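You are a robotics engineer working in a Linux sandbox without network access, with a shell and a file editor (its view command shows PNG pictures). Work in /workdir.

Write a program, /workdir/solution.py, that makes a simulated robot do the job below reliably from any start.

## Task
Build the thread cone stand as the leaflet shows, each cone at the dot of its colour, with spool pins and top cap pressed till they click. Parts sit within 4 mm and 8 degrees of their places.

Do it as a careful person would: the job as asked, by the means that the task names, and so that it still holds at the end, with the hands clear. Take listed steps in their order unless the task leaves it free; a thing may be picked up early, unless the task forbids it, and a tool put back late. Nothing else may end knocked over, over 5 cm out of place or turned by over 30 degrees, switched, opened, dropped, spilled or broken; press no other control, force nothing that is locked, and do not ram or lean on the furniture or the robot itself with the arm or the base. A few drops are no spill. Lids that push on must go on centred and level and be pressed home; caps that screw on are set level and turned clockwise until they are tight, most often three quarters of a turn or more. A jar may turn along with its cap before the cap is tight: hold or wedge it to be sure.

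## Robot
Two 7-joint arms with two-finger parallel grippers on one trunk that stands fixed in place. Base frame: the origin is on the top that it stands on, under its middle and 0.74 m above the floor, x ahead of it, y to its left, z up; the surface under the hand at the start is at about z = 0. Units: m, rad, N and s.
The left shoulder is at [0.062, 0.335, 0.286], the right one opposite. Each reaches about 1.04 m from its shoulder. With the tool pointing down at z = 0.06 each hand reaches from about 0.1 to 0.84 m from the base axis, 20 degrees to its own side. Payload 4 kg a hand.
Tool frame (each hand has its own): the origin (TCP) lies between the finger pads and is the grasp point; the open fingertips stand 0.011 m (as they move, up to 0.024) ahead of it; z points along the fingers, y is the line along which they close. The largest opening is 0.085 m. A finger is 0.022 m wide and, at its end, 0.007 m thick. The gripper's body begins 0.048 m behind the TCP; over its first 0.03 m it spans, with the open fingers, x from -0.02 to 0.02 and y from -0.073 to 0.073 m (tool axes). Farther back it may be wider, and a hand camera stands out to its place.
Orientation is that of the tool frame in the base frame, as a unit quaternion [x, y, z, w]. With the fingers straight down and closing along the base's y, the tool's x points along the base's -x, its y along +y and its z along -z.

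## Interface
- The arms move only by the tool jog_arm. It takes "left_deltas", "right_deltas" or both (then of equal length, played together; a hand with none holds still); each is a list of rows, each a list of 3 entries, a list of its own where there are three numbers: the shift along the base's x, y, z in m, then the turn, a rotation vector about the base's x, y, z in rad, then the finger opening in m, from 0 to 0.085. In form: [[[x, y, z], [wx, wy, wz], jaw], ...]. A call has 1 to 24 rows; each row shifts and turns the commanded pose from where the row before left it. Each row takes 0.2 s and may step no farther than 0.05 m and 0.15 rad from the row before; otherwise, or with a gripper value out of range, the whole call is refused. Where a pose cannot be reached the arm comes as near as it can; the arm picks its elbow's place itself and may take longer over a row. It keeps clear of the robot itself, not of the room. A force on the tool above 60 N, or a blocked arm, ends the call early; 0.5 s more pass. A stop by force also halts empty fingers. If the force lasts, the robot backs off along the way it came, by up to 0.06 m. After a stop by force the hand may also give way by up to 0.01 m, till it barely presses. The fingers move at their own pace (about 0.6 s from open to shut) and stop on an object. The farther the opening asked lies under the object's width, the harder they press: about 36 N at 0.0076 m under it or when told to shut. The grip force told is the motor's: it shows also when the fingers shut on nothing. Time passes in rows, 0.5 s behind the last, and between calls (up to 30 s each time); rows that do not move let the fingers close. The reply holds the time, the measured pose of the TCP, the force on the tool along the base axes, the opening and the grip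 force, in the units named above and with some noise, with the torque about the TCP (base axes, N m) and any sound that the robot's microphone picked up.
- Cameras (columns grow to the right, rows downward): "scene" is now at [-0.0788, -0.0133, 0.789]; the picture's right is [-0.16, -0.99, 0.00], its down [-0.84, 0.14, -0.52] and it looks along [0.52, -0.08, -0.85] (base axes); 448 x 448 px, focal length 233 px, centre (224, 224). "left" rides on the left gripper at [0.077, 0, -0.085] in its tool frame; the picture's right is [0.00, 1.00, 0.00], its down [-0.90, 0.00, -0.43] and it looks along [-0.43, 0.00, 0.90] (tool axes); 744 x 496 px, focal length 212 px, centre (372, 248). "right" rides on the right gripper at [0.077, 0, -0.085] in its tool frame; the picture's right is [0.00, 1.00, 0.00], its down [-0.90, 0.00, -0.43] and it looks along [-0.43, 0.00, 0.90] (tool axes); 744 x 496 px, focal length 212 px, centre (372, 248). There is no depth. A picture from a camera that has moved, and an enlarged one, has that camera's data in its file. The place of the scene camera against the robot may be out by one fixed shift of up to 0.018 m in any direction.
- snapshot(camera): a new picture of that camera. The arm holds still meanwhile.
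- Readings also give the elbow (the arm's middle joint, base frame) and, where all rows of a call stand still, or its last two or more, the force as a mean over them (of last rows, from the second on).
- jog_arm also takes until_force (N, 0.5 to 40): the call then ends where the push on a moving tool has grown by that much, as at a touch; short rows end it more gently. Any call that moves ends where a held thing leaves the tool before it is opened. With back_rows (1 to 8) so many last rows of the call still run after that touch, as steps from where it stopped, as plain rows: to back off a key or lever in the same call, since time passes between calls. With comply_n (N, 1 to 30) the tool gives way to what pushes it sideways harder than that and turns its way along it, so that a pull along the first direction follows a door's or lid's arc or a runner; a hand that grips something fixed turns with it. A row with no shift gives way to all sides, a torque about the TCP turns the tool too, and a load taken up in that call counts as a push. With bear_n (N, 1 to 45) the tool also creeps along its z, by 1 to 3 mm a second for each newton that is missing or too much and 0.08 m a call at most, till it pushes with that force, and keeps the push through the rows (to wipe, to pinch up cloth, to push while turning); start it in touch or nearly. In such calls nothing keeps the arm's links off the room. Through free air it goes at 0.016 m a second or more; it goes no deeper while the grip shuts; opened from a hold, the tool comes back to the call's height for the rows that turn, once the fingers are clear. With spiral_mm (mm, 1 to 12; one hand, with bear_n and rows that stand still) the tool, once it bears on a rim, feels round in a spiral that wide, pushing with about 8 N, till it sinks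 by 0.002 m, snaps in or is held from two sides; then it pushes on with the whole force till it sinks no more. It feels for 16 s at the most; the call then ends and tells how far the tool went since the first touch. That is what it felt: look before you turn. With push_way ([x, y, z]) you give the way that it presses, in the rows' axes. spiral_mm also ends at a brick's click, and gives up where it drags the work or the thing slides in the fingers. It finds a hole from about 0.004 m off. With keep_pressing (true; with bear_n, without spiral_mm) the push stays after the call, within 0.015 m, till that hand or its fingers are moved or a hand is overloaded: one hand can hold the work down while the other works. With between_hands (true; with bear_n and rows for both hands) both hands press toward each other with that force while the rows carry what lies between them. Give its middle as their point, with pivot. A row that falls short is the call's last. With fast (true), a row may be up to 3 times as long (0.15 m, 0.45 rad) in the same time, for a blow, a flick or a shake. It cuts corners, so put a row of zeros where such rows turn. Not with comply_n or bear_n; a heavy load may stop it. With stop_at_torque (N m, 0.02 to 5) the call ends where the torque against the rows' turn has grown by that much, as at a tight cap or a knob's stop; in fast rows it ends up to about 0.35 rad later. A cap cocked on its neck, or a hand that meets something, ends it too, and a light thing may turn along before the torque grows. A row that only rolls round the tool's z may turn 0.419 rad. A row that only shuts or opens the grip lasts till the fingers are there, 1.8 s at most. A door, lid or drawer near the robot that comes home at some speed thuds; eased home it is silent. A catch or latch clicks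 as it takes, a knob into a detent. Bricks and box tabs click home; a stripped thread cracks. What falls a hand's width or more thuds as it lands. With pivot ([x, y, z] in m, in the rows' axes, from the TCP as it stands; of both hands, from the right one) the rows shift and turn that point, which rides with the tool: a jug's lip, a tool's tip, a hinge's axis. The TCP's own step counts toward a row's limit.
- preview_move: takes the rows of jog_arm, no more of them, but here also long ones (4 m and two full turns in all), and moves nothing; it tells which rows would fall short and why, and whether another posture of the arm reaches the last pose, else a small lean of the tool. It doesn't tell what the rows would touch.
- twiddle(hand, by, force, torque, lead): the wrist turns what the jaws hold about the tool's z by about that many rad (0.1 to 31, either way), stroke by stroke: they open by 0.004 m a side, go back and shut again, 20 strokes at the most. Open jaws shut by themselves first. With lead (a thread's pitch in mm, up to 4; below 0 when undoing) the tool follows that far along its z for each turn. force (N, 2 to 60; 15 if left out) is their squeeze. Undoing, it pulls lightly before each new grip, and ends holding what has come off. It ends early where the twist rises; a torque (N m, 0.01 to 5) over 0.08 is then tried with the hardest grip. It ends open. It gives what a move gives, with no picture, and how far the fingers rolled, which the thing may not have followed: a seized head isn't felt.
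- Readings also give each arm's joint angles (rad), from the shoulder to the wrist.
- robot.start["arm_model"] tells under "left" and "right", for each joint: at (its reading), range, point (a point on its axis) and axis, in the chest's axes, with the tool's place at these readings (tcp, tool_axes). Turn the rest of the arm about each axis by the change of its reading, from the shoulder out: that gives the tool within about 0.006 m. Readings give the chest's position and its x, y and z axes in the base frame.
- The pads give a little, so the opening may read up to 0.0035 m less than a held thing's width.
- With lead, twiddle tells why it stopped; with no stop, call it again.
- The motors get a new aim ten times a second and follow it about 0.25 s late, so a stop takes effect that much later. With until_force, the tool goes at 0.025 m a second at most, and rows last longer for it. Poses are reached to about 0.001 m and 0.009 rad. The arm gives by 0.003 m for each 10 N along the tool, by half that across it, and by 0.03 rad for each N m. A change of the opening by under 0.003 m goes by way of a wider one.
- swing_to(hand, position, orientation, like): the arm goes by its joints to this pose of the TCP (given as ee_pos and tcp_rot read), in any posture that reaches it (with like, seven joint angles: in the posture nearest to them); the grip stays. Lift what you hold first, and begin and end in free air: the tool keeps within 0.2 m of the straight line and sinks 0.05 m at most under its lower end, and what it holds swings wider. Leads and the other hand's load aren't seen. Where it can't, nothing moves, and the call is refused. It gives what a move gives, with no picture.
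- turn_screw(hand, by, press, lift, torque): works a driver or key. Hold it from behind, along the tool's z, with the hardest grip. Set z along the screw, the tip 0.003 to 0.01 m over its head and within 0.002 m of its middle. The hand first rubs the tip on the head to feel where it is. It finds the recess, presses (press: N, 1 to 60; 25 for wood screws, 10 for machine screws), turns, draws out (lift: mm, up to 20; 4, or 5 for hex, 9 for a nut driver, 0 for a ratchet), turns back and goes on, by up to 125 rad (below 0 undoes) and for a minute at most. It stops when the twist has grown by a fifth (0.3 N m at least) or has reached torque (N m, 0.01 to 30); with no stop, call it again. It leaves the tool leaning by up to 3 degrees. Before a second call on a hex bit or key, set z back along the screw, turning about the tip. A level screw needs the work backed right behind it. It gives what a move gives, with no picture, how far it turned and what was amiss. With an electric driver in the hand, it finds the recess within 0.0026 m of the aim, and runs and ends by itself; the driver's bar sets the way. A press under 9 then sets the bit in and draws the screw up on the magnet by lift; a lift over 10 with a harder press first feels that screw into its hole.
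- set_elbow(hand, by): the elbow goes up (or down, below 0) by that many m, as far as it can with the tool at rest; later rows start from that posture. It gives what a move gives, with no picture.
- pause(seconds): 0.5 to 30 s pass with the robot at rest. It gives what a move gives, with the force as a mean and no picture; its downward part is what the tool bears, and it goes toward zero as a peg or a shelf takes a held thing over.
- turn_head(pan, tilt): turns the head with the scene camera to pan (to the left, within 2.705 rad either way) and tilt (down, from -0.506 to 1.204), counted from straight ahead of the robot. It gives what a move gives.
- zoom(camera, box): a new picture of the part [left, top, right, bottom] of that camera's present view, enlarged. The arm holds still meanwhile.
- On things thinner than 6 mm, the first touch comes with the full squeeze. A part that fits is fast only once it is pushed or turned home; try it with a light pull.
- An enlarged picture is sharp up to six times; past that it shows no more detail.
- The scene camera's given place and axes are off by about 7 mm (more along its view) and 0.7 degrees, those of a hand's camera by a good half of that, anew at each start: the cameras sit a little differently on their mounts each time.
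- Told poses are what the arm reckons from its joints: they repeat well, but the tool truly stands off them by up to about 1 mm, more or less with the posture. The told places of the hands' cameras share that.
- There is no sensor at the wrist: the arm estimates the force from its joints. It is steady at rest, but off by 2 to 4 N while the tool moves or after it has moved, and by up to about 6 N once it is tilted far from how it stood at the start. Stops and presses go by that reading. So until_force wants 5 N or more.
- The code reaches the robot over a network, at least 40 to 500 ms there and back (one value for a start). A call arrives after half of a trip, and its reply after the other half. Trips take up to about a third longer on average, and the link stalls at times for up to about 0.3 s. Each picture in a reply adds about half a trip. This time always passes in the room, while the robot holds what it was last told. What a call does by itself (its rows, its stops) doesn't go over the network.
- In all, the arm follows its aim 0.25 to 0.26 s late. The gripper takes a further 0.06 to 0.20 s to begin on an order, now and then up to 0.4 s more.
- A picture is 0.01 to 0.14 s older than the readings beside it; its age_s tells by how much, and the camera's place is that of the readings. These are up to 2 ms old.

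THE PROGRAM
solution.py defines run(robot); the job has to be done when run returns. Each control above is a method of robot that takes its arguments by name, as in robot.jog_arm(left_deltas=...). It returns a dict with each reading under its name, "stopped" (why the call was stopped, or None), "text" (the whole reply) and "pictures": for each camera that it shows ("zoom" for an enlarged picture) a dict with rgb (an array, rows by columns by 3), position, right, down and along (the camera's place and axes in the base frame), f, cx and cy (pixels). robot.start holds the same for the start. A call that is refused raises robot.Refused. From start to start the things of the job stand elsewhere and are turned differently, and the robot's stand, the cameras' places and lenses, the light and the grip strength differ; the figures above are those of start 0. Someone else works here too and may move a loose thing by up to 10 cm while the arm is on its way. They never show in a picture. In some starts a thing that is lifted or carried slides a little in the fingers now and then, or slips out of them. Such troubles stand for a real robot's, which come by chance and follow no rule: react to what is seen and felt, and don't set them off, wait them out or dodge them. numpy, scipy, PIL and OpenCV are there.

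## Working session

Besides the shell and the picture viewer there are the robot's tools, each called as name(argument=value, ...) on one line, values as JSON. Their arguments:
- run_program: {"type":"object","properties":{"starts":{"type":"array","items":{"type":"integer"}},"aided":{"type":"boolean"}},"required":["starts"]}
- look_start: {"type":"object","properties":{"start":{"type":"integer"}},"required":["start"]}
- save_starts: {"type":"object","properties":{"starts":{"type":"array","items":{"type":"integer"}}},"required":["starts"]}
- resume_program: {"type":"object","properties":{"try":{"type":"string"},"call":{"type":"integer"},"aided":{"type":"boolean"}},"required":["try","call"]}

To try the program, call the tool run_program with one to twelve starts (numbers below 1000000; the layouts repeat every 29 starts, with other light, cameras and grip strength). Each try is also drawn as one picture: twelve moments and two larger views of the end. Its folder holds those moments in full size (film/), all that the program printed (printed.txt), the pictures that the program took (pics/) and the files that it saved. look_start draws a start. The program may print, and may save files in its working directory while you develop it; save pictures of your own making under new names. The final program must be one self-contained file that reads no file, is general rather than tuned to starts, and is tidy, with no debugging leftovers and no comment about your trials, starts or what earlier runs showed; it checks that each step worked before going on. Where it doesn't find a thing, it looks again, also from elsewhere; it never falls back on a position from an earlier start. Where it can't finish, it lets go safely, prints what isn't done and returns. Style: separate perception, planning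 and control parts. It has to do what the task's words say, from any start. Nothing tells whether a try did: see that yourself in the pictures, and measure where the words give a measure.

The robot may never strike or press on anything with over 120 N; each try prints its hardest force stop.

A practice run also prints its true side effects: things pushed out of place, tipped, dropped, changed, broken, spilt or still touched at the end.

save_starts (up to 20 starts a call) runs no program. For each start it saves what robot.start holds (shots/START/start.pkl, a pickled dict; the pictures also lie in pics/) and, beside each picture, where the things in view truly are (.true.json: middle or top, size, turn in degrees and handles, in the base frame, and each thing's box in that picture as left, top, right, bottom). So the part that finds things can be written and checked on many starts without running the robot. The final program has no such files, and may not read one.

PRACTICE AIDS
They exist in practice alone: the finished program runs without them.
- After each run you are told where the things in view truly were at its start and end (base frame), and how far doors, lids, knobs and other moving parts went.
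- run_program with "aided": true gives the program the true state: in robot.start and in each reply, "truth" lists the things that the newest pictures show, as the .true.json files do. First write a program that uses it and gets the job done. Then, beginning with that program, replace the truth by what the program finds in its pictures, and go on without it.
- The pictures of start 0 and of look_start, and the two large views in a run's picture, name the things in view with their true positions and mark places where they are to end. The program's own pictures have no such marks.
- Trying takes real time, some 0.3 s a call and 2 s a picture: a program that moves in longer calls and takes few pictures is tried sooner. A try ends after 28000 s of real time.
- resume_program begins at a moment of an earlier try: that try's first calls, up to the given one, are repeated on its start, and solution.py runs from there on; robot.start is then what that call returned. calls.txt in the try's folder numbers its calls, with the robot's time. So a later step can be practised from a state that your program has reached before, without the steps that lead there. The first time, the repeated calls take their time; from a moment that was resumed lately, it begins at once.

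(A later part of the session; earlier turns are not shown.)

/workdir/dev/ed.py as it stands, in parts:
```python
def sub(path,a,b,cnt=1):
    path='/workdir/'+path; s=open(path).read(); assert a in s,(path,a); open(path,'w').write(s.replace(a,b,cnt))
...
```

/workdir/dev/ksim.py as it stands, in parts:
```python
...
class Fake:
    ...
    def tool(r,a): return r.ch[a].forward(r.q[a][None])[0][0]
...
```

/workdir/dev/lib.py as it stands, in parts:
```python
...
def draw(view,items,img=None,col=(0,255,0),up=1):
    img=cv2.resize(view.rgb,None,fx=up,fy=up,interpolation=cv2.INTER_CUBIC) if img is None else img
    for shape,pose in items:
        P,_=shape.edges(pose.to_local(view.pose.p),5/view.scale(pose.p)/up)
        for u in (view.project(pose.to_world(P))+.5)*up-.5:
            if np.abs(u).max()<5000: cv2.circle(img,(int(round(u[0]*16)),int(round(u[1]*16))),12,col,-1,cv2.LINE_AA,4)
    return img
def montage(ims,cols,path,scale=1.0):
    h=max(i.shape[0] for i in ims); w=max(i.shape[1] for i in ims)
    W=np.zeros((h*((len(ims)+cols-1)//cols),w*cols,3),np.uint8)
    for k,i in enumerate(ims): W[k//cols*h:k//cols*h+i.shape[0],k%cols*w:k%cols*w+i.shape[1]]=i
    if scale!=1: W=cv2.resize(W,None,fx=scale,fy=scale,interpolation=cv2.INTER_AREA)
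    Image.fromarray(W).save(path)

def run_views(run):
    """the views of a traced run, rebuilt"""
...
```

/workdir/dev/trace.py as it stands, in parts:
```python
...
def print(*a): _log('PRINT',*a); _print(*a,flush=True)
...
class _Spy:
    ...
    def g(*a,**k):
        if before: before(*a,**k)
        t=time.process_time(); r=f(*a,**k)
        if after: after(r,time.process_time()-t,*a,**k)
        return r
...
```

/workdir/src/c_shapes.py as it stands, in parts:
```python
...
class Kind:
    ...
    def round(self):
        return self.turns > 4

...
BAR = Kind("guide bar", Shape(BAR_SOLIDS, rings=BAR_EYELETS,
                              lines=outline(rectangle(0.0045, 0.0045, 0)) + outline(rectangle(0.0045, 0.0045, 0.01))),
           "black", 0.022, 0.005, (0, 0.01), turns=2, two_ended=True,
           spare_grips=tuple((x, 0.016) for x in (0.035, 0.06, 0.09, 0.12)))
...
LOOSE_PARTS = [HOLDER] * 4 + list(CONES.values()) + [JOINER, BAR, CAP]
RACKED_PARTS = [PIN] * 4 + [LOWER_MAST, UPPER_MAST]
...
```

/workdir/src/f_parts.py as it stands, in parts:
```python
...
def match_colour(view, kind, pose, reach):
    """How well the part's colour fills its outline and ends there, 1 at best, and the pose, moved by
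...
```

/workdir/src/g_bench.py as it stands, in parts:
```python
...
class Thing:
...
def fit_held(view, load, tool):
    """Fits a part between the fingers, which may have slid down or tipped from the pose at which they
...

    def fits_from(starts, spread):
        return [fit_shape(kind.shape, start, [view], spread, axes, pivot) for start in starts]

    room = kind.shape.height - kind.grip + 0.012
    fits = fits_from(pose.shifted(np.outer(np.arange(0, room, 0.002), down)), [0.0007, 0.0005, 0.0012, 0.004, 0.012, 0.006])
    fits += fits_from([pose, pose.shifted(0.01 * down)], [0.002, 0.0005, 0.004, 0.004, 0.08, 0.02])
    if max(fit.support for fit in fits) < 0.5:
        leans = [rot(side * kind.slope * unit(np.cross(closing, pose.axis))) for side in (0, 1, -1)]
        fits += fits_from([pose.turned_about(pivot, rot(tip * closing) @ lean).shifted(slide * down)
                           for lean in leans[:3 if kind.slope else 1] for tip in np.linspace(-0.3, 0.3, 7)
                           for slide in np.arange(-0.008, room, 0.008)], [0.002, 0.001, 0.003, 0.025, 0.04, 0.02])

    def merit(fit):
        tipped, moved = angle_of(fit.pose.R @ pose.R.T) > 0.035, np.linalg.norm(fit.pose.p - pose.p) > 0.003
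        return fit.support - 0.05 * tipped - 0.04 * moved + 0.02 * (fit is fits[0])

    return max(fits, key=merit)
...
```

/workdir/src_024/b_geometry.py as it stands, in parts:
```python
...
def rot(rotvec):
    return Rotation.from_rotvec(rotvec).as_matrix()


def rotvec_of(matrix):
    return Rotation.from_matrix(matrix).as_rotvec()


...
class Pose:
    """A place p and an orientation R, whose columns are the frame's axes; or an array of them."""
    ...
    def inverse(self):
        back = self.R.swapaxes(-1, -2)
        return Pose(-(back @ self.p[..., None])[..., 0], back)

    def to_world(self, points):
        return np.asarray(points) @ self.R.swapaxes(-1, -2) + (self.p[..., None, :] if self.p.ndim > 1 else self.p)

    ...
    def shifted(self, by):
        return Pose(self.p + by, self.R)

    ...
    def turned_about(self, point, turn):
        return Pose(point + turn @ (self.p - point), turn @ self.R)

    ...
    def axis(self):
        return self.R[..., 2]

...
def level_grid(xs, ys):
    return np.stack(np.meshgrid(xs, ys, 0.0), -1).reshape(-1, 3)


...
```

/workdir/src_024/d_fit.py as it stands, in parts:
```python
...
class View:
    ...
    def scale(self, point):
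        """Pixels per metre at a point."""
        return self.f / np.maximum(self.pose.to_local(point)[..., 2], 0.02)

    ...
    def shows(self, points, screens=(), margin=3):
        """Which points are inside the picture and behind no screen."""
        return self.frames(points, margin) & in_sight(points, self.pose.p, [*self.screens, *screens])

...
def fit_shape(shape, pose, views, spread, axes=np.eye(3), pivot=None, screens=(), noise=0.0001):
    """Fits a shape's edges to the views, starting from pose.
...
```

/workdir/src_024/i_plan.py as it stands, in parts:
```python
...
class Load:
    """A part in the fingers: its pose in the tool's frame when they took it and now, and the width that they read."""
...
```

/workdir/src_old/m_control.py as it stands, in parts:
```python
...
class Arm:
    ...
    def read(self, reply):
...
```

View /workdir/m2.png

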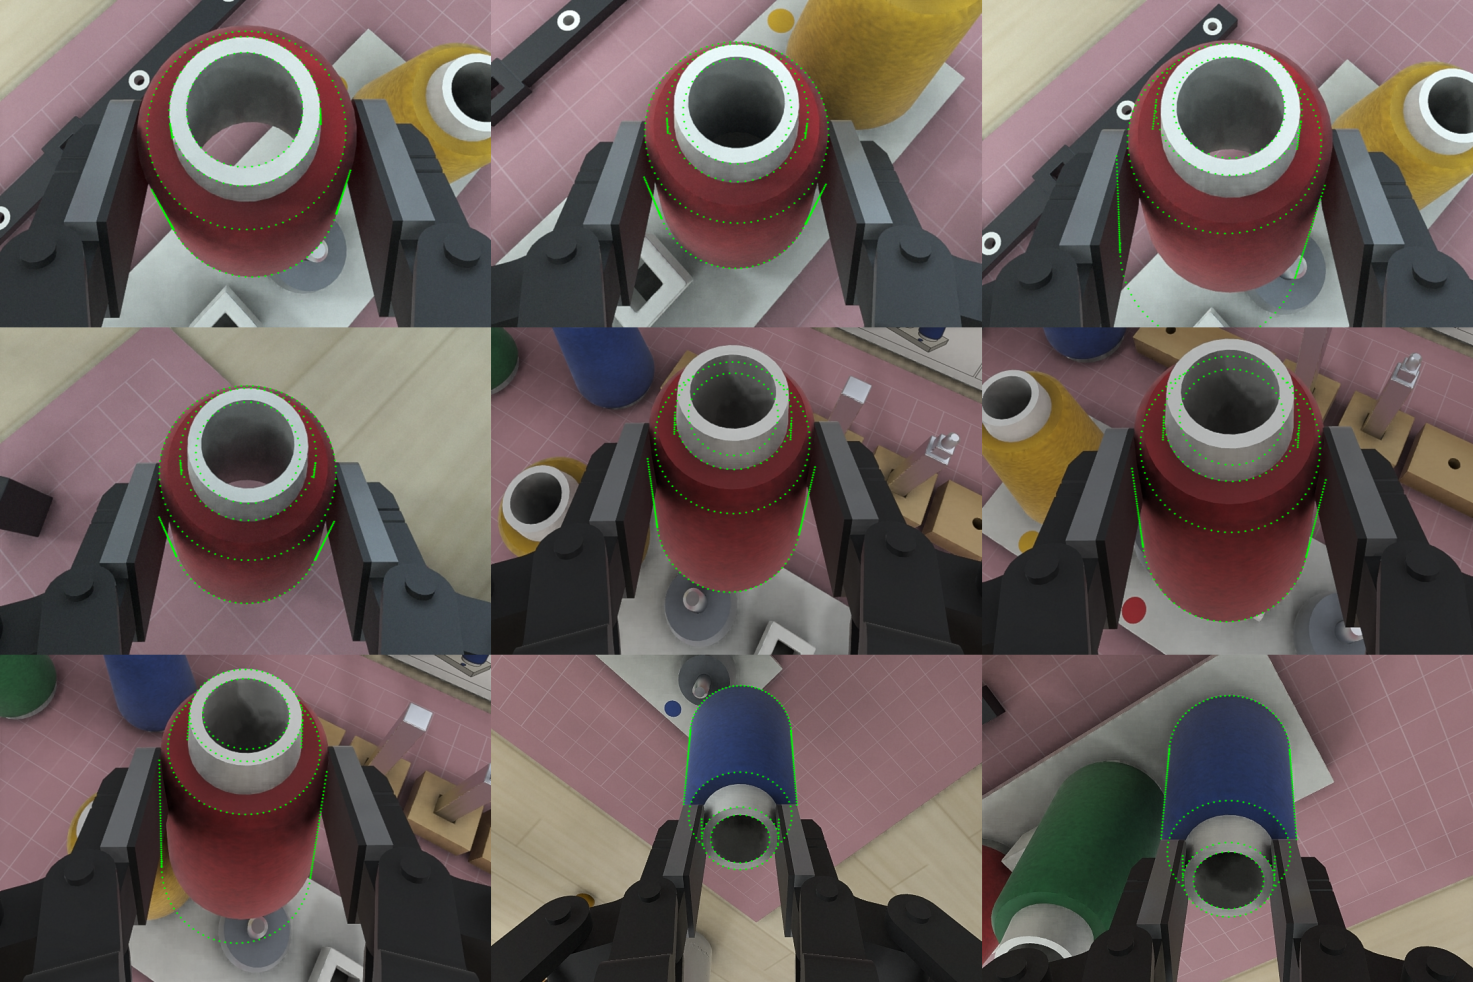

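```bash
cd /workdir/dev; cat > held3.py <<'EOF'
exec(open('/workdir/dev/lib.py').read())
import time
KINDS={k.name:k for k in LOOSE_PARTS+RACKED_PARTS}; ims=[]
for spec in sys.argv[1:]:
    r,ns=spec.split(':'); g,m,f=run_views(r)
    for n in map(int,ns.split(',')):
        x=next(x for x in f if x[0]==n and x[1]=='held'); v=g(n); p,R,w,q=v.meta['arms'][v.meta['cam']]; tool=Pose(p,R)
        kind=KINDS[x[2]]; pose=Pose(x[3],x[4]); t=time.process_time()
        pivot=pose.to_world(0.112*Z)
        rng=np.random.default_rng(1); best=None
        # top ring first
        for it in range(120):
            base=pose if best is None or it<60 else best.pose
            s=1 if it<60 else 0.3
            st=base.turned_about(base.to_world(0.112*Z),rot(s*rng.normal(size=3)*0.05)).shifted(s*R@(rng.normal(size=3)*[0.005,0.001,0.006]))
            fit=fit_shape(kind.shape,st,[v],[0.002,0.002,0.002,0.03,0.03,0.03],pivot=st.to_world(0.112*Z))
            if best is None or fit.support>best.support: best=fit
        a=tool.inverse()@pose; b=tool.inverse()@best.pose
        print(r,n,'w',w,'was %.2f now %.2f'%(x[7],best.support),'old top',(a.to_world(0.112*Z)*1000).round(1),'axis',a.axis.round(3),'new top',(b.to_world(0.112*Z)*1000).round(1),'axis',b.axis.round(3),'down',(R.T@-Z).round(2),'cpu %.1f'%(time.process_time()-t),flush=True)
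        ims.append(draw(v,[(kind.shape,best.pose)]))
montage(ims,3,'/workdir/m2.png',0.66)
EOF
timeout 500 python3 held3.py 024_start37:82,83,93,97 024_start19:78,81; grep -n -i "red cone" ../runs/024_start37/log.txt | head -40
```

```text
024_start37 82 w 0.0456 was 0.37 now 0.88 old top [20.7  0.  -6.8] axis [ 0.707 -0.    -0.707] new top [22.2 -1.  -1.1] axis [ 0.741 -0.024 -0.671] down [-0.71 -0.    0.71] cpu 6.9
024_start37 83 w 0.0443 was 0.25 now 0.86 old top [20.7 -0.  -6.8] axis [ 0.707  0.    -0.707] new top [25.7 -0.6  3.7] axis [ 0.774 -0.005 -0.634] down [-0.73  0.01  0.68] cpu 6.8
024_start37 93 w 0.0443 was 0.23 now 0.85 old top [20.7  0.  -6.8] axis [ 0.707  0.    -0.707] new top [25.6 -0.1  4.1] axis [ 0.769 -0.003 -0.639] down [-0.73  0.    0.68] cpu 6.8
024_start37 97 w 0.0443 was 0.22 now 0.85 old top [20.7 -0.  -6.8] axis [ 0.707 -0.    -0.707] new top [25.7 -0.7  3.8] axis [ 0.77  -0.004 -0.638] down [-0.73  0.01  0.68] cpu 7.2
024_start19 78 w 0.0432 was 0.26 now 0.86 old top [23.5 -0.   2.1] axis [ 0.819 -0.    -0.574] new top [25.4 -1.2 13. ] axis [ 0.863  0.011 -0.505] down [-0.82  0.01  0.57] cpu 7.3
024_start19 81 w 0.0432 was 0.28 now 0.83 old top [23.5 -0.   2.1] axis [ 0.819  0.    -0.574] new top [25.  -1.3 13. ] axis [ 0.863  0.011 -0.504] down [-0.84  0.    0.55] cpu 7.3
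21:[72s c52] survey cpu 12.3 board [ 0.3552 -0.1211  0.    ] -1.568 scene [ 8.8 41.3  0.4] ['yellow cone', 'red cone', 'green cone', 'blue cone']
22:[72s c52] things: guide bar(0.217,-0.120,0.011 T0 r0.76) blue cone(0.466,0.085,0.062 T1 r0.71) green cone(0.413,0.191,0.062 T0 r0.78) red cone(0.358,-0.570,0.056 T0 r0.78) yellow cone(0.465,-0.313,0.062 T0 r0.76) mast joiner(0.207,0.100,0.030 T1 r0.77) cone holder(0.244,0.163,0.023 T0 r0.83) cone holder(0.318,0.249,0.017 T0 r0.83) cone holder(0.111,-0.170,0.017 T0 r0.80) top cap(0.128,-0.337,0.011 T90 r0.82) cone holder(0.112,-0.466,0.017 T0 r0.75)
146:[499s c280] == STEP red cone -0.048
147:[499s c280]   choose red cone(0.358,-0.570,0.056 T0 r0.78)  right cost 0.0 pitch 0 tooltilt 0 open 0.068 hold [ 0.   0.  92.3]  cpu 1.0
149:[506s c284]   inspected v74 red cone(0.357,-0.567,0.056 T0 r0.83) cpu 0.4
150:[506s c284]   choose red cone(0.357,-0.567,0.056 T0 r0.83) insp right cost 0.0 pitch 0 tooltilt 0 open 0.068 hold [ 0.   0.  92.3]  cpu 1.1
154:[526s c296] PRINT Trouble: the red cone slipped out of the fingers.
155:[526s c296] == STEP red cone -0.048
157:[528s c299]   choose red cone(0.265,-0.539,0.025 T95 r0.67)  right cost 3.9 pitch -45 tooltilt 50 open 0.068 hold [10.1  0.  93.1]  cpu 1.3
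159:[538s c304]   inspected v79 red cone(0.263,-0.539,0.025 T96 r0.77) cpu 0.3
160:[538s c304]   choose red cone(0.263,-0.539,0.025 T96 r0.77) insp right cost 4.1 pitch -45 tooltilt 51 open 0.068 hold [10.1  0.  93.1]  cpu 1.3
195:[675s c368] PRINT Trouble: the red cone did not go in.
199:[680s c372] == STEP red cone -0.048
208:[715s c393] PRINT Trouble: the seat of the red cone was not made out.
211:[719s c396] == STEP red cone -0.048
212:[719s c396]   choose red cone(0.290,0.170,0.062 T0 r1.00)  right cost 0.0 pitch 0 tooltilt 0 open 0.068 hold [ 0.   0.  92.3]  cpu 1.3
214:[725s c401]   inspected v100 red cone(0.291,0.169,0.062 T0 r0.70) cpu 0.4
215:[725s c401]   choose red cone(0.291,0.169,0.062 T0 r0.70) insp right cost 0.0 pitch 0 tooltilt 0 open 0.068 hold [ 0.   0.  92.3]  cpu 1.3
```

View /workdir/m2.png

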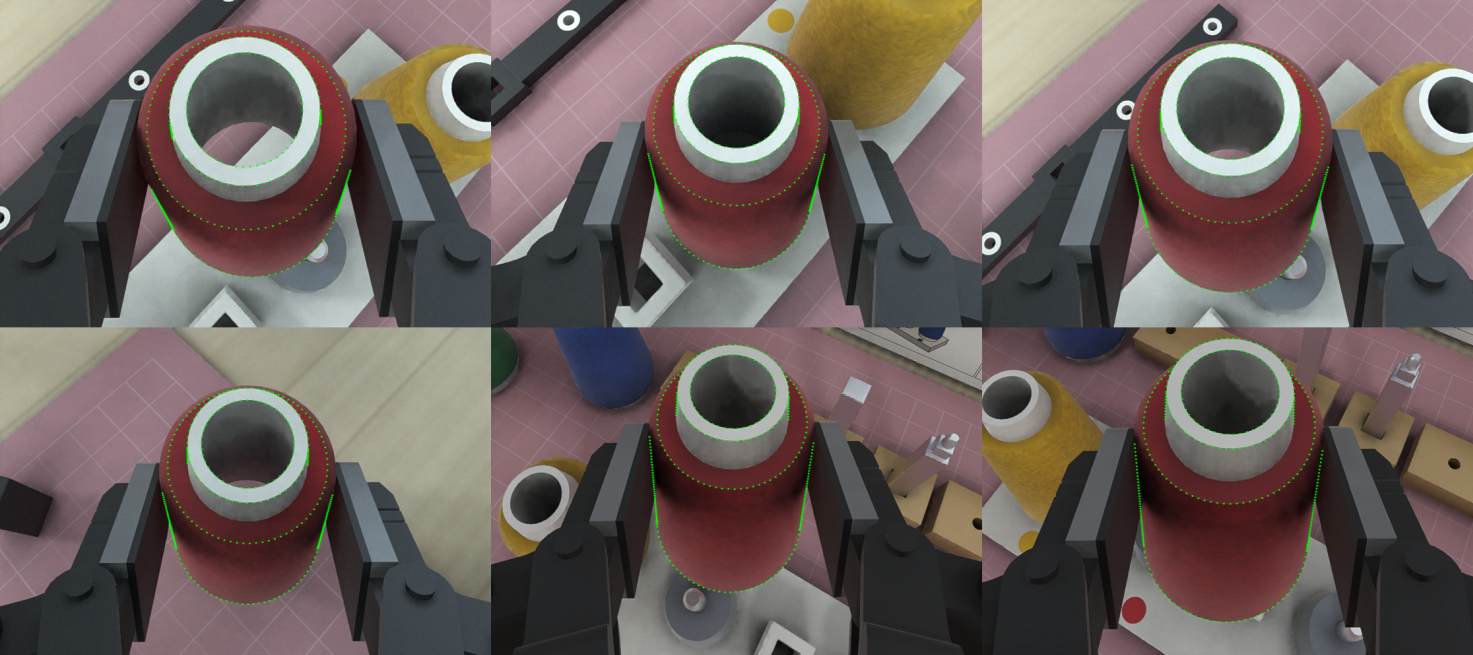

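```bash
cd /workdir/dev; cat ed.py; python3 - <<'EOF'
exec(open('ed.py').read())
s=open('/workdir/src/g_bench.py').read()
a=s.index("    def fits_from(starts, spread):"); b=s.index("    def merit(fit):")
new='''    def fits_from(starts, spread):
        fits = [fit_shape(kind.shape, start, [view], spread, axes, pivot) for start in starts]
        return sorted(fits, key=lambda fit: -fit.support)

    room, firm = kind.shape.height - kind.grip + 0.012, [0.0007, 0.0005, 0.0012, 0.004, 0.012, 0.006]
    unmoved, = fits_from([pose], firm)
    fits = [unmoved] + fits_from(pose.shifted(np.outer(np.arange(0.002, room, 0.002), down)), firm)
    fits += fits_from([pose, pose.shifted(0.01 * down)], [0.002, 0.0005, 0.004, 0.004, 0.08, 0.02])
    if max(fit.support for fit in fits) < 0.6:
        shifts = level_grid(np.arange(-0.012, 0.013, 0.006), np.arange(-0.006, room, 0.006))[:, [0, 2, 1]] @ axes.T
        loose = [0.003, 0.001, 0.003, 0.02, 0.06, 0.02]
        found = fits_from([pose.turned_about(pivot, rot(tip * closing)).shifted(shift)
                           for tip in (-0.12, 0, 0.12) for shift in shifts], loose)
        fits += [fit for fit in fits_from([fit.pose for fit in found[:6]], loose) if fit.support > 0.6]

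'''
s=s[:a]+new+s[b:]
s=s.replace("0.02 * (fit is fits[0])","0.02 * (fit is unmoved)")
open('/workdir/src/g_bench.py','w').write(s)
EOF
grep -n "def level_grid" -A4 ../src/b_geometry.py; timeout 400 python3 held2.py 024_start37:82,83,93,97 024_start19:78,81,85 024_start40:99,106
```

```text
def sub(path,a,b,cnt=1):
    path='/workdir/'+path; s=open(path).read(); assert a in s,(path,a); open(path,'w').write(s.replace(a,b,cnt))
def between(path,a,b,new):
    """replaces from the start of a up to the start of b"""
    path='/workdir/'+path; s=open(path).read(); i=s.index(a); j=s.index(b,i+1) if b else len(s); open(path,'w').write(s[:i]+new+s[j:])
114:def level_grid(xs, ys):
115-    return np.stack(np.meshgrid(xs, ys, 0.0), -1).reshape(-1, 3)
116-
117-
118-def outline(corners):
024_start37 82 w 0.0456 was 0.37 now 0.88 d [-2.3  1.7  1.6] rot [-1.  -2.9 -1. ] cpu 8.5
024_start37 83 w 0.0443 was 0.25 now 0.86 d [-2.5 -0.   2.2] rot [-0.1 -5.7 -0.3] cpu 9.8
024_start37 93 w 0.0443 was 0.23 now 0.85 d [-2.   0.2  3.3] rot [-0.1 -5.3 -0.1] cpu 10.6
024_start37 97 w 0.0443 was 0.22 now 0.85 d [-2.  -0.2  2.7] rot [-0.  -5.4 -0.3] cpu 9.4
024_start19 78 w 0.0432 was 0.26 now 0.85 d [-3.1 -2.4  3.3] rot [ 0.7 -4.6  0.3] cpu 11.1
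024_start19 81 w 0.0432 was 0.28 now 0.83 d [-3.5 -2.5  3.2] rot [ 0.8 -4.7  0.2] cpu 12.2
024_start19 85 w 0.0432 was 0.31 now 0.85 d [-3.3 -2.5  3. ] rot [ 0.5 -4.8  0.4] cpu 10.7
024_start40 99 w 0.0255 was 0.38 now 0.88 d [ 1.  -0.1 35.3] rot [0.3 0.2 0. ] cpu 1.3
024_start40 106 w 0.0255 was 0.31 now 0.79 d [ 1.7 -0.6 34.8] rot [0.3 0.7 0. ] cpu 1.4
```

```bash
cd /workdir/dev; python3 - <<'EOF'
exec(open('ed.py').read())
sub('src/g_bench.py',"fits = [unmoved] + fits_from(pose.shifted(np.outer(np.arange(0.002, room, 0.002), down)), firm)",
"slides = pose.shifted(np.outer(np.arange(0.002, room, 0.002), down))\n    fits = [unmoved] + fits_from([*slides, tool @ load.held], firm)")
EOF
cat > held4.py <<'EOF'
exec(open('/workdir/dev/lib.py').read())
import time
KINDS={k.name:k for k in LOOSE_PARTS+RACKED_PARTS}
for r in sys.argv[1:]:
    g,m,f=run_views(r); sup={}
    for x in f:
        if x[1]!='held' or KINDS[x[2]].slim: continue
        sup.setdefault(x[2].split()[-1],[]).append(round(x[7],2))
        if x[7]>0.6: continue
        n=x[0]; v=g(n); p,R,w,q=v.meta['arms'][v.meta['cam']]; tool=Pose(p,R)
        taken=tool.inverse()@Pose(x[3],x[4]); load=Load(KINDS[x[2]],taken,taken,w); t=time.process_time()
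        fit=fit_held(v,load,tool)
        print(r,n,x[2],'w',w,'was %.2f now %.2f'%(x[7],fit.support),'d',((fit.pose.p-x[3])@R*1000).round(1),'rot',(rotvec_of(fit.pose.R@x[4].T)@R*57.3).round(1),'cpu %.1f'%(time.process_time()-t),flush=True)
    print(r,sup)
EOF
(timeout 500 python3 held4.py 024_start8 024_start0 024_start11 024_start18 > h4a.txt &  timeout 500 python3 held4.py 024_start7 024_start40 023_start* > h4b.txt 2>&1; wait); cat h4a.txt h4b.txt
```

```text
024_start8 {'holder': [np.float64(0.73), np.float64(0.77), np.float64(0.78), np.float64(0.78)], 'cone': [np.float64(0.84), np.float64(0.81), np.float64(0.84), np.float64(0.84)], 'joiner': [np.float64(0.78)], 'bar': [np.float64(0.81)], 'cap': [np.float64(0.73), np.float64(0.6)]}
024_start0 {'holder': [np.float64(0.76), np.float64(0.73), np.float64(0.78), np.float64(0.77)], 'cone': [np.float64(0.87), np.float64(0.84), np.float64(0.8), np.float64(0.82)], 'joiner': [np.float64(0.83)], 'bar': [np.float64(0.84)], 'cap': [np.float64(0.83), np.float64(0.83), np.float64(0.87), np.float64(0.82)]}
024_start11 {'holder': [np.float64(0.8), np.float64(0.63), np.float64(0.73), np.float64(0.69)], 'bar': [np.float64(0.79), np.float64(0.8)], 'cone': [np.float64(0.8), np.float64(0.82), np.float64(0.79), np.float64(0.73)], 'joiner': [np.float64(0.81)], 'cap': [np.float64(0.64)]}
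024_start18 {'holder': [np.float64(0.69), np.float64(0.78), np.float64(0.77), np.float64(0.68)], 'cone': [np.float64(0.81), np.float64(0.78), np.float64(0.76), np.float64(0.79)], 'joiner': [np.float64(0.73)], 'bar': [np.float64(0.79)], 'cap': [np.float64(0.64)]}
024_start7 {'holder': [np.float64(0.74), np.float64(0.69), np.float64(0.67), np.float64(0.69)], 'cone': [np.float64(0.79), np.float64(0.78), np.float64(0.75), np.float64(0.78)], 'joiner': [np.float64(0.89)], 'bar': [np.float64(0.84)], 'cap': [np.float64(0.73)]}
024_start40 46 cone holder w 0.0387 was 0.55 now 0.70 d [-0.4  1.4 -0. ] rot [-2.  -0.1  0.1] cpu 6.4
024_start40 99 blue cone w 0.0255 was 0.38 now 0.88 d [ 1.  -0.1 35.3] rot [0.3 0.2 0. ] cpu 1.3
024_start40 100 blue cone w 0.0255 was 0.40 now 0.83 d [ 0.9  0.1 35.2] rot [0.3 0.1 0. ] cpu 1.4
024_start40 101 blue cone w 0.0255 was 0.34 now 0.83 d [ 1.   0.3 35.2] rot [ 0.3  0.2 -0. ] cpu 1.2
024_start40 102 blue cone w 0.0255 was 0.43 now 0.87 d [ 0.9  0.3 35.4] rot [0.1 0.1 0. ] cpu 1.2
024_start40 104 blue cone w 0.0255 was 0.34 now 0.83 d [ 0.5 -0.2 35.4] rot [0.3 0.1 0. ] cpu 1.2
024_start40 105 blue cone w 0.0255 was 0.33 now 0.80 d [ 0.8  0.  35.5] rot [0.3 0.2 0. ] cpu 1.4
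024_start40 106 blue cone w 0.0255 was 0.31 now 0.79 d [ 1.7 -0.6 34.8] rot [0.3 0.7 0. ] cpu 1.2
024_start40 107 blue cone w 0.0255 was 0.35 now 0.79 d [ 1.8 -0.  35.1] rot [0.2 0.8 0. ] cpu 1.1
024_start40 108 blue cone w 0.0255 was 0.35 now 0.80 d [ 2.8 -0.2 35.1] rot [0.3 1.3 0. ] cpu 1.2
024_start40 109 blue cone w 0.0255 was 0.34 now 0.80 d [-2.1 -0.4 35.1] rot [ 0.2 -1.4  0. ] cpu 1.1
024_start40 110 blue cone w 0.0255 was 0.34 now 0.80 d [-2.4 -0.1 35.2] rot [ 0.2 -1.4  0. ] cpu 1.3
024_start40 111 blue cone w 0.0255 was 0.35 now 0.80 d [ 0.  -0.6 35.2] rot [ 0.4 -0.2  0. ] cpu 1.2
024_start40 112 blue cone w 0.0255 was 0.35 now 0.79 d [ 0.3 -0.7 35.3] rot [ 0.3 -0.1  0. ] cpu 1.2
024_start40 113 blue cone w 0.0255 was 0.34 now 0.79 d [ 0.5 -0.5 35.4] rot [ 0.3 -0.   0. ] cpu 1.2
024_start40 114 blue cone w 0.0255 was 0.36 now 0.80 d [ 1.8 -0.4 35.2] rot [0.3 0.6 0. ] cpu 1.3
024_start40 115 blue cone w 0.0255 was 0.36 now 0.81 d [ 3.1 -0.5 35.5] rot [ 0.3  1.5 -0. ] cpu 1.2
024_start40 {'holder': [np.float64(0.55), np.float64(0.77), np.float64(0.79), np.float64(0.74)], 'cone': [np.float64(0.82), np.float64(0.84), np.float64(0.84), np.float64(0.38), np.float64(0.4), np.float64(0.34), np.float64(0.43), np.float64(0.34), np.float64(0.33), np.float64(0.31), np.float64(0.35), np.float64(0.35), np.float64(0.34), np.float64(0.34), np.float64(0.35), np.float64(0.35), np.float64(0.34), np.float64(0.36), np.float64(0.36), np.float64(0.82)], 'joiner': [np.float64(0.85)], 'bar': [np.float64(0.88), np.float64(0.87)], 'cap': [np.float64(0.68)]}
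Traceback (most recent call last):
  File "/workdir/dev/held4.py", line 5, in <module>
    g,m,f=run_views(r); sup={}
          ~~~~~~~~~^^^
  File "<string>", line 25, in run_views
FileNotFoundError: [Errno 2] No such file or directory: '/workdir/runs/023_start8/trace.pkl'
```

```bash
cd /workdir; grep -n "" runs/024_start18/log.txt | sed -n '60,130p' | cut -c1-260
```

```text
60:[204s c131]   take True width 0.0088 q [ 0.9  0.7  0.3  1.5 -0.5  0.9 -1.9]
61:[215s c135]    feel 6 True [ 0.1 -0.1 14. ] F [0.7, 0.1, 1.4]
62:[216s c136]    touch_down -0.0 gauge
63:[218s c139]    held v37 d [-0.6 -0.6  0.1] rot [ 0.3 -0.7 -0.1] sup 0.67
64:[218s c139]    fit sight_in plate v37 d [-0.4  0.8  0.1] rot [-0.1  0.1  0.2] sup 0.80 shown 0.26
65:[226s c142]    feel 6 True [0.2 0.3 4. ] F [0.3, -1.7, 0.9]
66:[226s c142]   slide_in True q [ 0.9  0.5  0.2  2.1 -0.6  0.6 -1.5]
67:[229s c143]     jog_arm {'until_force': 24} ['heard: snap']
68:[232s c147]    fit confirm spool pin v38 d [ 0.1 -0.1 -1.5] rot [-0.1 -0.1 -0. ] sup 0.58 shown 0.72
69:[232s c147] == STEP spool pin 0.048
70:[232s c147]   choose spool pin(0.449,-0.145,0.050 T0 r1.00) insp right cost 2.3 pitch 24 tooltilt 24 open 0.029 hold [-14.    0.   72.6]  cpu 1.1
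71:[232s c147]   park left
72:[242s c151]    set_elbow left [0.0851, 0.3241, 0.7059] [ 0.6  0.   1.1  1.2  0.1  0.9 -0.3]
73:[243s c153]    set_elbow left [0.1131, 0.31, 0.703] [ 0.5  0.1  1.2  1.2 -0.1  0.9 -0.1]
74:[245s c155]    set_elbow left [0.1312, 0.3101, 0.6999] [ 0.4  0.2  1.1  1.1 -0.3  0.9 -0. ]
75:[248s c157]    set_elbow left [0.1298, 0.3432, 0.7012] [-0.1  0.2  0.6  1.  -0.1  0.9 -0. ]
76:[257s c164]    fit refit spool pin v40 d [ 2.3 -1.2 -0.1] rot [0.  0.1 0. ] sup 0.87 shown 0.70
77:[264s c168]   take True width 0.0088 q [ 0.5  0.5  0.5  2.  -0.9  0.9 -0.9]
78:[276s c172]    feel 6 True [ 0.7  0.  14.9] F [-0.9, 1.6, 0.3]
79:[277s c173]    touch_down 1.0 gauge
80:[278s c176]    held v41 d [-0.3  0.3  0.2] rot [-0.3 -0.8  0.1] sup 0.74
81:[278s c176]    fit sight_in plate v41 d [ 1.  -0.8 -0.2] rot [-0.3 -0.1  0.1] sup 0.67 shown 0.54
82:[286s c179]    feel 6 True [-0.4  0.3  6.5] F [1.3, 0.2, -0.9]
83:[288s c180]    feel 10 True [0.2 0.3 2.8] F [2.7, 1.9, 1.8]
84:[288s c180]   slide_in True q [ 0.6  0.6  0.3  2.  -0.7  0.9 -0.6]
85:[291s c181]     jog_arm {'until_force': 24} ['heard: snap']
86:[295s c186]    fit confirm spool pin v42 d [-0.2 -0.2 -0.6] rot [-0.3  0.2 -0. ] sup 0.80 shown 0.71
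87:[295s c186] == STEP spool pin 0.118
88:[295s c186]   choose spool pin(0.450,-0.127,0.064 T0 r0.63)  right cost 0.1 pitch 0 tooltilt 0 open 0.029 hold [ 0.   0.  68.2]  cpu 1.1
89:[295s c186]   look right [ 0.45  -0.127  0.06 ]
90:[300s c190]   inspected v44 spool pin(0.450,-0.127,0.064 T0 r0.00) cpu 0.0
91:[300s c190]   look right [ 0.45  -0.127  0.06 ]
92:[305s c193]   choose spool pin(0.340,0.081,0.062 T0 r0.66)  right cost 1.3 pitch 12 tooltilt 12 open 0.029 hold [-6.4  0.  86. ]  cpu 1.1
93:[305s c193]   look right [0.34  0.081 0.058]
94:[311s c197]   inspected v47 spool pin(0.341,0.083,0.062 T0 r0.00) cpu 0.1
95:[311s c197]   look right [0.341 0.083 0.058]
96:[317s c200]   choose spool pin(0.339,-0.006,0.062 T0 r0.47)  right cost 0.1 pitch 0 tooltilt 0 open 0.029 hold [ 0.   0.  68.2]  cpu 1.0
97:[317s c200]   look right [ 0.339 -0.006  0.058]
98:[322s c203]   choose spool pin(0.245,0.011,0.044 T0 r0.59)  right cost 0.1 pitch 0 tooltilt 0 open 0.029 hold [ 0.   0.  68.2]  cpu 1.0
99:[322s c203]   look right [0.245 0.011 0.04 ]
100:[327s c207]   inspected v51 spool pin(0.243,0.011,0.044 T0 r0.04) cpu 0.7
101:[327s c207]   look right [0.243 0.011 0.04 ]
102:[334s c211]   inspected v53 spool pin(0.243,0.011,0.044 T0 r0.04) cpu 0.1
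103:[334s c211]   look right [0.243 0.011 0.04 ]
104:[344s c216]   choose spool pin(0.318,0.089,0.062 T0 r0.65)  right cost 1.5 pitch -12 tooltilt 12 open 0.029 hold [ 6.4  0.  86. ]  cpu 0.9
105:[344s c216]   look right [0.318 0.089 0.058]
106:[353s c220]   inspected v56 spool pin(0.318,0.089,0.062 T0 r0.00) cpu 0.5
107:[353s c220]   look right [0.318 0.089 0.058]
108:[361s c224]   inspected v58 spool pin(0.318,0.089,0.062 T0 r0.00) cpu 0.3
109:[361s c224]   look right [0.318 0.089 0.058]
110:[371s c229]   choose spool pin(0.338,0.139,0.024 T122 r0.52)  right cost 13.8 pitch -115 tooltilt 17 open 0.029 hold [23.7  0.  44.9] STAGE cpu 3.4
111:[371s c229]   look right [0.338 0.137 0.026]
112:[378s c233]   inspected v61 spool pin(0.337,0.139,0.024 T119 r0.54) cpu 1.5
113:[378s c233]   choose spool pin(0.337,0.139,0.024 T119 r0.54) insp right cost 12.1 pitch -115 tooltilt 16 open 0.029 hold [23.5  0.  51.6] STAGE cpu 4.0
114:[390s c237]    fit refit spool pin v63 d [ 0.4 -1.4 -0. ] rot [ 0.  -0.  -0.5] sup 0.67 shown 0.97
115:[398s c241]   take True width 0.0088 q [ 1.1  0.8 -0.2  1.5  0.5  0.8  0.2]
116:[398s c241]   set_down right
117:[401s c244]    held v64 d [-1.5  1.3 -0.1] rot [-0.1  0.4 -0. ] sup 0.55
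118:[408s c247]    feel 5 True [0.1 0.2 2.6] F [0.8, 1.3, 3.3]
119:[411s c249]   choose spool pin(0.490,0.170,0.011 T90 r1.00)  left cost 8.0 pitch -70 tooltilt 20 open 0.029 hold [23.8  0.  58.3] STAGE cpu 2.6
120:[411s c249]   look left [0.49  0.167 0.011]
121:[411s c249]   park right
122:[433s c259]   inspected v66 spool pin(0.486,0.173,0.011 T90 r0.67) cpu 0.5
123:[433s c259]   choose spool pin(0.486,0.173,0.011 T90 r0.67) insp left cost 7.8 pitch -70 tooltilt 20 open 0.029 hold [24.6  0.  65. ] STAGE cpu 2.6
124:[442s c262]   forget guide bar(0.166,-0.087,0.011 T0 r0.61) 
125:[442s c262]   take False width 0.0288 q [ 0.2  0.6  0.1  2.  -0.7  0.7 -1.2]
126:[442s c262]   park left
127:[459s c270]   view_of [ 0.17 -0.1   0.01] v68
128:[461s c273]   view_of [ 0.18 -0.06  0.01] v69
129:[464s c276]   view_of [ 0.13 -0.14  0.01] v70
130:[467s c279]   view_of [0.22 0.02 0.01] v71
```

```bash
cd /workdir; grep -n "" runs/024_start18/log.txt | sed -n '20,59p;131,200p' | cut -c1-240
```

```text
20:[63s c50] survey cpu 13.7 board [ 0.3557 -0.0191  0.    ] -1.581 scene [ 0.3 34.3  3.9] ['yellow cone', 'red cone', 'green cone', 'blue cone']
21:[63s c50] things: blue cone(0.442,0.163,0.062 T0 r0.85) green cone(0.412,0.274,0.062 T0 r0.82) yellow cone(0.509,-0.286,0.062 T0 r0.82) cone holder(0.241,0.248,0.023 T0 r0.78) cone holder(0.367,0.402,0.017 T0 r0.85) cone holder(0.427,-0.
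22:[63s c50] == STEP spool pin -0.118
23:[63s c50]   choose spool pin(0.452,0.105,0.050 T0 r1.00) insp right cost 0.0 pitch 0 tooltilt 0 open 0.029 hold [ 0.   0.  68.2]  cpu 0.9
24:[79s c53]   forget blue cone(0.442,0.163,0.062 T0 r0.85) 
25:[79s c54]    fit refit spool pin v23 d [-0.4 -0.8  0. ] rot [0. 0. 0.] sup 0.74 shown 0.75
26:[86s c58]   take True width 0.0088 q [ 0.7  0.8 -0.2  1.2  0.2  1.1  0.6]
27:[92s c61]    feel 6 True [-0.4  0.  39.3] F [-1.4, 0.4, 0.8]
28:[92s c62]    touch_down 25.3 gauge
29:[94s c65]    held v24 d [ 1.8  0.6 -0. ] rot [-0.1 -0.1  0. ] sup 0.13
30:[94s c65]    fit sight_in plate v24 d [ 0.5 -0.6 -0.1] rot [ 0.1  0.1 -0. ] sup 0.72 shown 0.16
31:[104s c68]    feel 6 False [ 0.3 -0.3 -4.9] F [-0.3, 1.2, 3.4]
32:[104s c68]   slide_in True q [ 0.9  0.7 -0.2  1.6  0.2  0.9  0.4]
33:[116s c78]    fit confirm spool pin v25 d [ 1.2 -0.7  0.1] rot [-0.  0.  0.] sup 0.06 shown 0.90
34:[116s c78]   look right [0.332 0.097 0.046]
35:[120s c81]    fit confirm spool pin v26 d [-0.1 -0.9 -0.2] rot [ 0.1 -0.  -0. ] sup 0.28 shown 1.00
36:[120s c81]   look right [0.332 0.097 0.046]
37:[124s c84]    fit confirm spool pin v27 d [-1.2 -0.2  0.6] rot [-0.2 -0.   0. ] sup 0.10 shown 0.82
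38:[124s c84] PRINT Trouble: the spool pin is not on its seat.
39:[124s c84]   look right [ 0.327 -0.02   0.024]
40:[128s c87]    fit check_plate plate v28 d [ 0.9 -1.   0. ] rot [ 0.   0.  -0.1] sup 0.91 shown 1.00
41:[128s c87]    fit check_plate plate v28 d [0.1 0.  0. ] rot [ 0.  0. -0.] sup 0.91 shown 1.00
42:[128s c87] == STEP spool pin -0.118
43:[128s c87]   park right
44:[146s c96]   view_of [0.34 0.1  0.03] v29
45:[150s c99]   view_of [0.42 0.1  0.01] v30
46:[150s c99]   choose spool pin(0.452,0.055,0.050 T0 r1.00) insp left cost 0.1 pitch 0 tooltilt 0 open 0.029 hold [ 0.   0.  68.2]  cpu 0.9
47:[157s c103]    fit refit spool pin v32 d [-1.1  0.9  0.1] rot [ 0.   0.1 -0. ] sup 0.66 shown 0.74
48:[164s c107]   take True width 0.0088 q [ 0.9  0.6  0.4  1.7 -0.3  0.9 -1.6]
49:[175s c111]    feel 6 True [-0.6  0.1 14.7] F [1.4, -0.1, 1.6]
50:[176s c112]    touch_down 0.7 gauge
51:[177s c115]    held v33 d [-0.9  0.3 -0.1] rot [ 0.  -0.6 -0. ] sup 0.68
52:[177s c115]    fit sight_in plate v33 d [ 0.1  0.5 -0.1] rot [0.1 0.  0.1] sup 0.70 shown 0.38
53:[186s c118]    feel 6 True [-0.3 -0.1  4. ] F [0.1, -1.8, -0.3]
54:[186s c118]   slide_in True q [ 0.9  0.5  0.2  2.1 -0.2  0.6 -1.3]
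55:[189s c119]     jog_arm {'until_force': 24} ['heard: snap']
56:[192s c123]    fit confirm spool pin v34 d [-0.1  0.4 -0.8] rot [0.  0.2 0. ] sup 0.56 shown 0.75
57:[192s c123] == STEP spool pin -0.048
58:[192s c123]   choose spool pin(0.450,-0.095,0.050 T0 r1.00) insp left cost 0.6 pitch 12 tooltilt 12 open 0.029 hold [-5.4  0.  81.6]  cpu 0.9
59:[197s c127]    fit refit spool pin v36 d [ 0.6  0.6 -0. ] rot [-0.  0.  0.] sup 0.74 shown 0.72
131:[467s c279]   choose spool pin(0.486,0.173,0.011 T90 r0.67) insp left cost 8.3 pitch -70 tooltilt 20 open 0.029 hold [24.6  0.  65. ] STAGE cpu 2.6
132:[467s c279]   park right
133:[487s c286]   forget guide bar(0.166,-0.088,0.011 T2 r0.70) 
134:[487s c286]   take False width 0.0288 q [ 0.2  0.6  0.1  2.  -0.7  0.7 -1.2]
135:[487s c286]   park left
136:[503s c293]    set_elbow right [-0.0011, -0.343, 0.7022] [ 0.1 -0.1 -0.8  1.9  0.3  1.6 -1.4]
137:[506s c296]    set_elbow right [0.105, -0.326, 0.7039] [ 0.3  0.1 -1.   2.   0.2  1.5 -1.9]
138:[508s c298]    set_elbow right [0.1321, -0.3141, 0.6999] [ 0.3  0.2 -1.   2.   0.2  1.5 -1.9]
139:[510s c300]   view_of [ 0.17 -0.1   0.01] v73
140:[512s c303]   view_of [ 0.18 -0.06  0.01] v74
141:[516s c307]    set_elbow right [0.1441, -0.2269, 0.6849] [ 0.9  0.3 -0.6  2.   0.   1.2 -2.1]
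142:[517s c309]   view_of [ 0.13 -0.14  0.01] v75
143:[520s c312]   view_of [ 0.29 -0.1   0.03] v76
144:[520s c312]   choose spool pin(0.486,0.173,0.011 T90 r0.67) insp left cost 8.3 pitch -70 tooltilt 20 open 0.029 hold [24.6  0.  65. ] STAGE cpu 2.4
145:[520s c312]   park right
146:[539s c319]   forget guide bar(0.166,-0.088,0.011 T0 r0.70) 
147:[539s c319]   take False width 0.0288 q [ 0.2  0.6  0.2  2.  -0.7  0.7 -1.2]
148:[539s c319]   park left
149:[556s c327]   view_of [ 0.17 -0.1   0.01] v78
150:[558s c330]   view_of [ 0.18 -0.06  0.01] v79
151:[561s c333]   view_of [ 0.13 -0.14  0.01] v80
152:[564s c336]   view_of [ 0.29 -0.1   0.03] v81
153:[564s c336]   choose spool pin(0.486,0.173,0.011 T90 r0.67) insp left cost 8.3 pitch -70 tooltilt 20 open 0.029 hold [24.6  0.  65. ] STAGE cpu 2.6
154:[564s c336]   park right
155:[584s c343]   forget guide bar(0.167,-0.088,0.011 T0 r0.69) 
156:[584s c343]   take False width 0.0288 q [ 0.2  0.6  0.2  2.  -0.7  0.7 -1.2]
157:[584s c343] PRINT Trouble: the spool pin was not picked up.
158:[584s c343] == STEP spool pin 0.118
159:[584s c343]   park left
160:[599s c349]    set_elbow right [-0.038, -0.3199, 0.695] [-0.2 -0.2 -0.9  1.9  0.3  1.6 -1.3]
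161:[602s c351]    set_elbow right [0.0269, -0.3611, 0.704] [ 0.6 -0.1 -0.3  1.9  0.4  1.6 -1.5]
162:[606s c354]   view_of [ 0.17 -0.1   0.01] v83
163:[608s c357]   view_of [ 0.18 -0.06  0.01] v84
164:[610s c360]   view_of [ 0.13 -0.14  0.01] v85
165:[613s c363]   view_of [ 0.29 -0.1   0.03] v86
166:[613s c363]   choose spool pin(0.486,0.173,0.011 T90 r0.67) insp left cost 8.3 pitch -70 tooltilt 20 open 0.029 hold [24.6  0.  65. ] STAGE cpu 2.6
167:[613s c363]   park right
168:[632s c370]   forget guide bar(0.171,-0.079,0.011 T0 r0.54) ghost
169:[632s c371]    fit refit spool pin v88 d [ 0.1 -0.7 -0.7] rot [ 0.3  0.  -0.1] sup 0.61 shown 1.00
170:[640s c375]   take True width 0.0088 q [ 0.2  0.6  0.1  2.  -0.8  0.6 -1.1]
171:[640s c375]   set_down left
172:[645s c378]    set_elbow left [0.121, 0.1409, 0.6571] [ 1.3  0.5  0.3  1.9  0.9  0.6 -2.6]
173:[648s c380]    held v89 d [-0.   0.4 -0.2] rot [-0.2  0.5 -0.5] sup 0.42
174:[655s c383]    feel 5 True [ 0.5 -0.5  5.9] F [3.0, -1.4, 3.6]
175:[658s c385]   choose spool pin(0.490,-0.210,0.044 T0 r1.00)  left cost 0.3 pitch 12 tooltilt 12 open 0.029 hold [-2.5  0.  67.9]  cpu 1.5
176:[658s c385]   look left [ 0.49 -0.21  0.04]
177:[663s c389]   inspected v91 spool pin(0.489,-0.210,0.044 T0 r0.75) cpu 0.2
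178:[663s c389]   choose spool pin(0.489,-0.210,0.044 T0 r0.75) insp left cost 0.3 pitch 12 tooltilt 12 open 0.029 hold [-2.5  0.  67.9]  cpu 1.2
179:[667s c393]    fit refit spool pin v93 d [ 0.3  0.4 -0.1] rot [-0.1  0.   0. ] sup 0.43 shown 0.92
180:[675s c397]   take True width 0.0088 q [ 0.7  1.  -0.2  0.9  0.   1.1 -2.3]
181:[687s c401]    feel 6 True [ 0.2 -0.4 13.8] F [-0.3, -0.9, 3.0]
182:[688s c402]    touch_down -0.2 gauge
183:[689s c405]    held v94 d [-1.2 -0.1  0.3] rot [ 0.  -1.4 -0. ] sup 0.60
184:[689s c405]    fit sight_in plate v94 d [-0.7  1.2  0. ] rot [0.  0.  0.2] sup 0.94 shown 0.22
185:[698s c408]    feel 6 True [ 0.1 -0.8  4.5] F [1.2, -3.0, 3.0]
186:[698s c408]   slide_in True q [ 0.8  0.7 -0.2  1.6  0.   0.7 -2.3]
187:[700s c409]     jog_arm {'until_force': 24} ['heard: snap']
188:[704s c413]    fit confirm spool pin v95 d [ 0.1 -0.2 -1. ] rot [-0.1 -0.1 -0. ] sup 0.62 shown 0.73
189:[704s c413] == STEP cone holder -0.118
190:[704s c413]   choose cone holder(0.241,0.248,0.023 T0 r0.78)  right cost 1.2 pitch 0 tooltilt 0 open 0.060 hold [ 0.   0.  34.5]  cpu 1.4
191:[704s c413]   look right [0.241 0.248 0.023]
192:[704s c413]   park left
193:[726s c423]   inspected v97 cone holder(0.241,0.248,0.023 T0 r0.74) cpu 0.2
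194:[726s c423]   choose cone holder(0.241,0.248,0.023 T0 r0.74) insp right cost 0.8 pitch 0 tooltilt 0 open 0.060 hold [ 0.   0.  34.5]  cpu 1.3
195:[731s c427]    fit refit cone holder v99 d [-0.3  0.  -0.3] rot [ 0.  -0.1  0. ] sup 0.59 shown 0.82
196:[739s c431]   take True width 0.0384 q [ 1.1  1.  -0.5  1.2  0.4  1.1 -1.3]
197:[742s c434]    held v100 d [0.1 0.3 1.4] rot [-0.1 -0.1 -0. ] sup 0.69
198:[742s c434]    fit sight_in spool pin v100 d [ 1.5 -2.2  0. ] rot [-0.  0.  0.] sup 0.60 shown 0.67
199:[749s c436]    feel 6 True [-0.3  0.4 -0.8] F [0.5, 0.4, 2.6]
200:[749s c436]   slide_in True q [ 0.8  0.8 -0.3  1.6  0.3  0.8 -1.8]
```

```bash
cd /workdir/dev; cat > v18.py <<'EOF'
exec(open('/workdir/dev/lib.py').read())
g,m,f=run_views('024_start18'); ims=[]
x=[x for x in f if 'guide bar' in str(x[2])]
print([(a[0],a[1]) for a in x])
bar=Pose(x[0][3],x[0][4]); print(bar.p)
for n in (67,68,72,43):
    v=g(n); print(n,v.meta['cam'],v.scale(bar.p)*BAR.width,v.shows(bar.to_world(BAR.shape.corners)).mean(),match_colour(v,BAR,bar,0.012)[0])
    ims.append(draw(v,[(BAR.shape,bar)]))
montage(ims,2,'/workdir/m1.png')
EOF
timeout 100 python3 v18.py; grep -n "def match_colour" -A32 ../src/*.py
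```

```text
[(160, 'inspect'), (162, 'refit'), (163, 'held'), (164, 'confirm'), (171, 'refit')]
[ 0.1649 -0.0868  0.0065]
67 left 13.752409950446134 1.0 1.6653346031121838e-17
68 right 19.905193865700383 1.0 0.6354009509086609
72 left 13.772411295858797 1.0 1.1564822897451843e-17
43 right 12.428368249028209 0.4375 0.21213553845882416
../src/f_parts.py:53:def match_colour(view, kind, pose, reach):
../src/f_parts.py-54-    """How well the part's colour fills its outline and ends there, 1 at best, and the pose, moved by
../src/f_parts.py-55-    up to reach, at which it does."""
../src/f_parts.py-56-    body = pose.to_world(coloured(kind, pose.R))
../src/f_parts.py-57-    middle = body.mean(axis=0)
../src/f_parts.py-58-    scale = view.scale(middle)
../src/f_parts.py-59-    shrink = min(1.0, (14 if reach else 28) / (scale * kind.width))
../src/f_parts.py-60-    corners = view.project(body) * shrink
../src/f_parts.py-61-    rim, slack = int(np.ceil(0.22 * kind.width * scale * shrink)), int(reach * scale * shrink)
../src/f_parts.py-62-    origin = np.floor(corners.min(axis=0)) - rim - 1
../src/f_parts.py-63-    size = (corners.max(axis=0) - origin).astype(int) + rim + 3
../src/f_parts.py-64-    if size.max() > 600:
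../src/f_parts.py-65-        return 0.0, pose
../src/f_parts.py-66-
../src/f_parts.py-67-    def silhouette(points):
../src/f_parts.py-68-        hull = cv2.convexHull(np.rint((view.project(points) * shrink - origin) * 16).astype(np.int32))
../src/f_parts.py-69-        return cv2.fillConvexPoly(np.zeros(size[::-1], np.float32), hull, 1, shift=4)
../src/f_parts.py-70-
../src/f_parts.py-71-    inside = silhouette(body)
../src/f_parts.py-72-    border = cv2.dilate(inside, cv2.getStructuringElement(cv2.MORPH_ELLIPSE, (2 * rim + 1,) * 2)) - inside
../src/f_parts.py-73-    for other in (pose.to_world(solid.corners) for solid in kind.shape.solids[1:]):
../src/f_parts.py-74-        if view.scale(other).mean() > 1.03 * scale and not kind.slim:
../src/f_parts.py-75-            inside *= 1 - 0.95 * silhouette(other)
../src/f_parts.py-76-    patch = cv2.warpAffine(colour_evidence(view, kind.material), np.c_[np.eye(2) * shrink, slack - origin],
../src/f_parts.py-77-                           tuple((size + 2 * slack).tolist()), borderValue=0.5)
../src/f_parts.py-78-    scores = cv2.matchTemplate(patch, inside / inside.sum() - border / border.sum(), cv2.TM_CCORR)
../src/f_parts.py-79-    _, score, _, place = cv2.minMaxLoc(scores)
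../src/f_parts.py-80-    moved = view.on_level(view.project(middle) + (np.array(place) - slack) / shrink, middle[2])
../src/f_parts.py-81-    return score, pose.shifted(moved - middle)
../src/f_parts.py-82-
../src/f_parts.py-83-
../src/f_parts.py-84-@functools.lru_cache(maxsize=16)
../src/f_parts.py-85-def colour_evidence(view, material):
```

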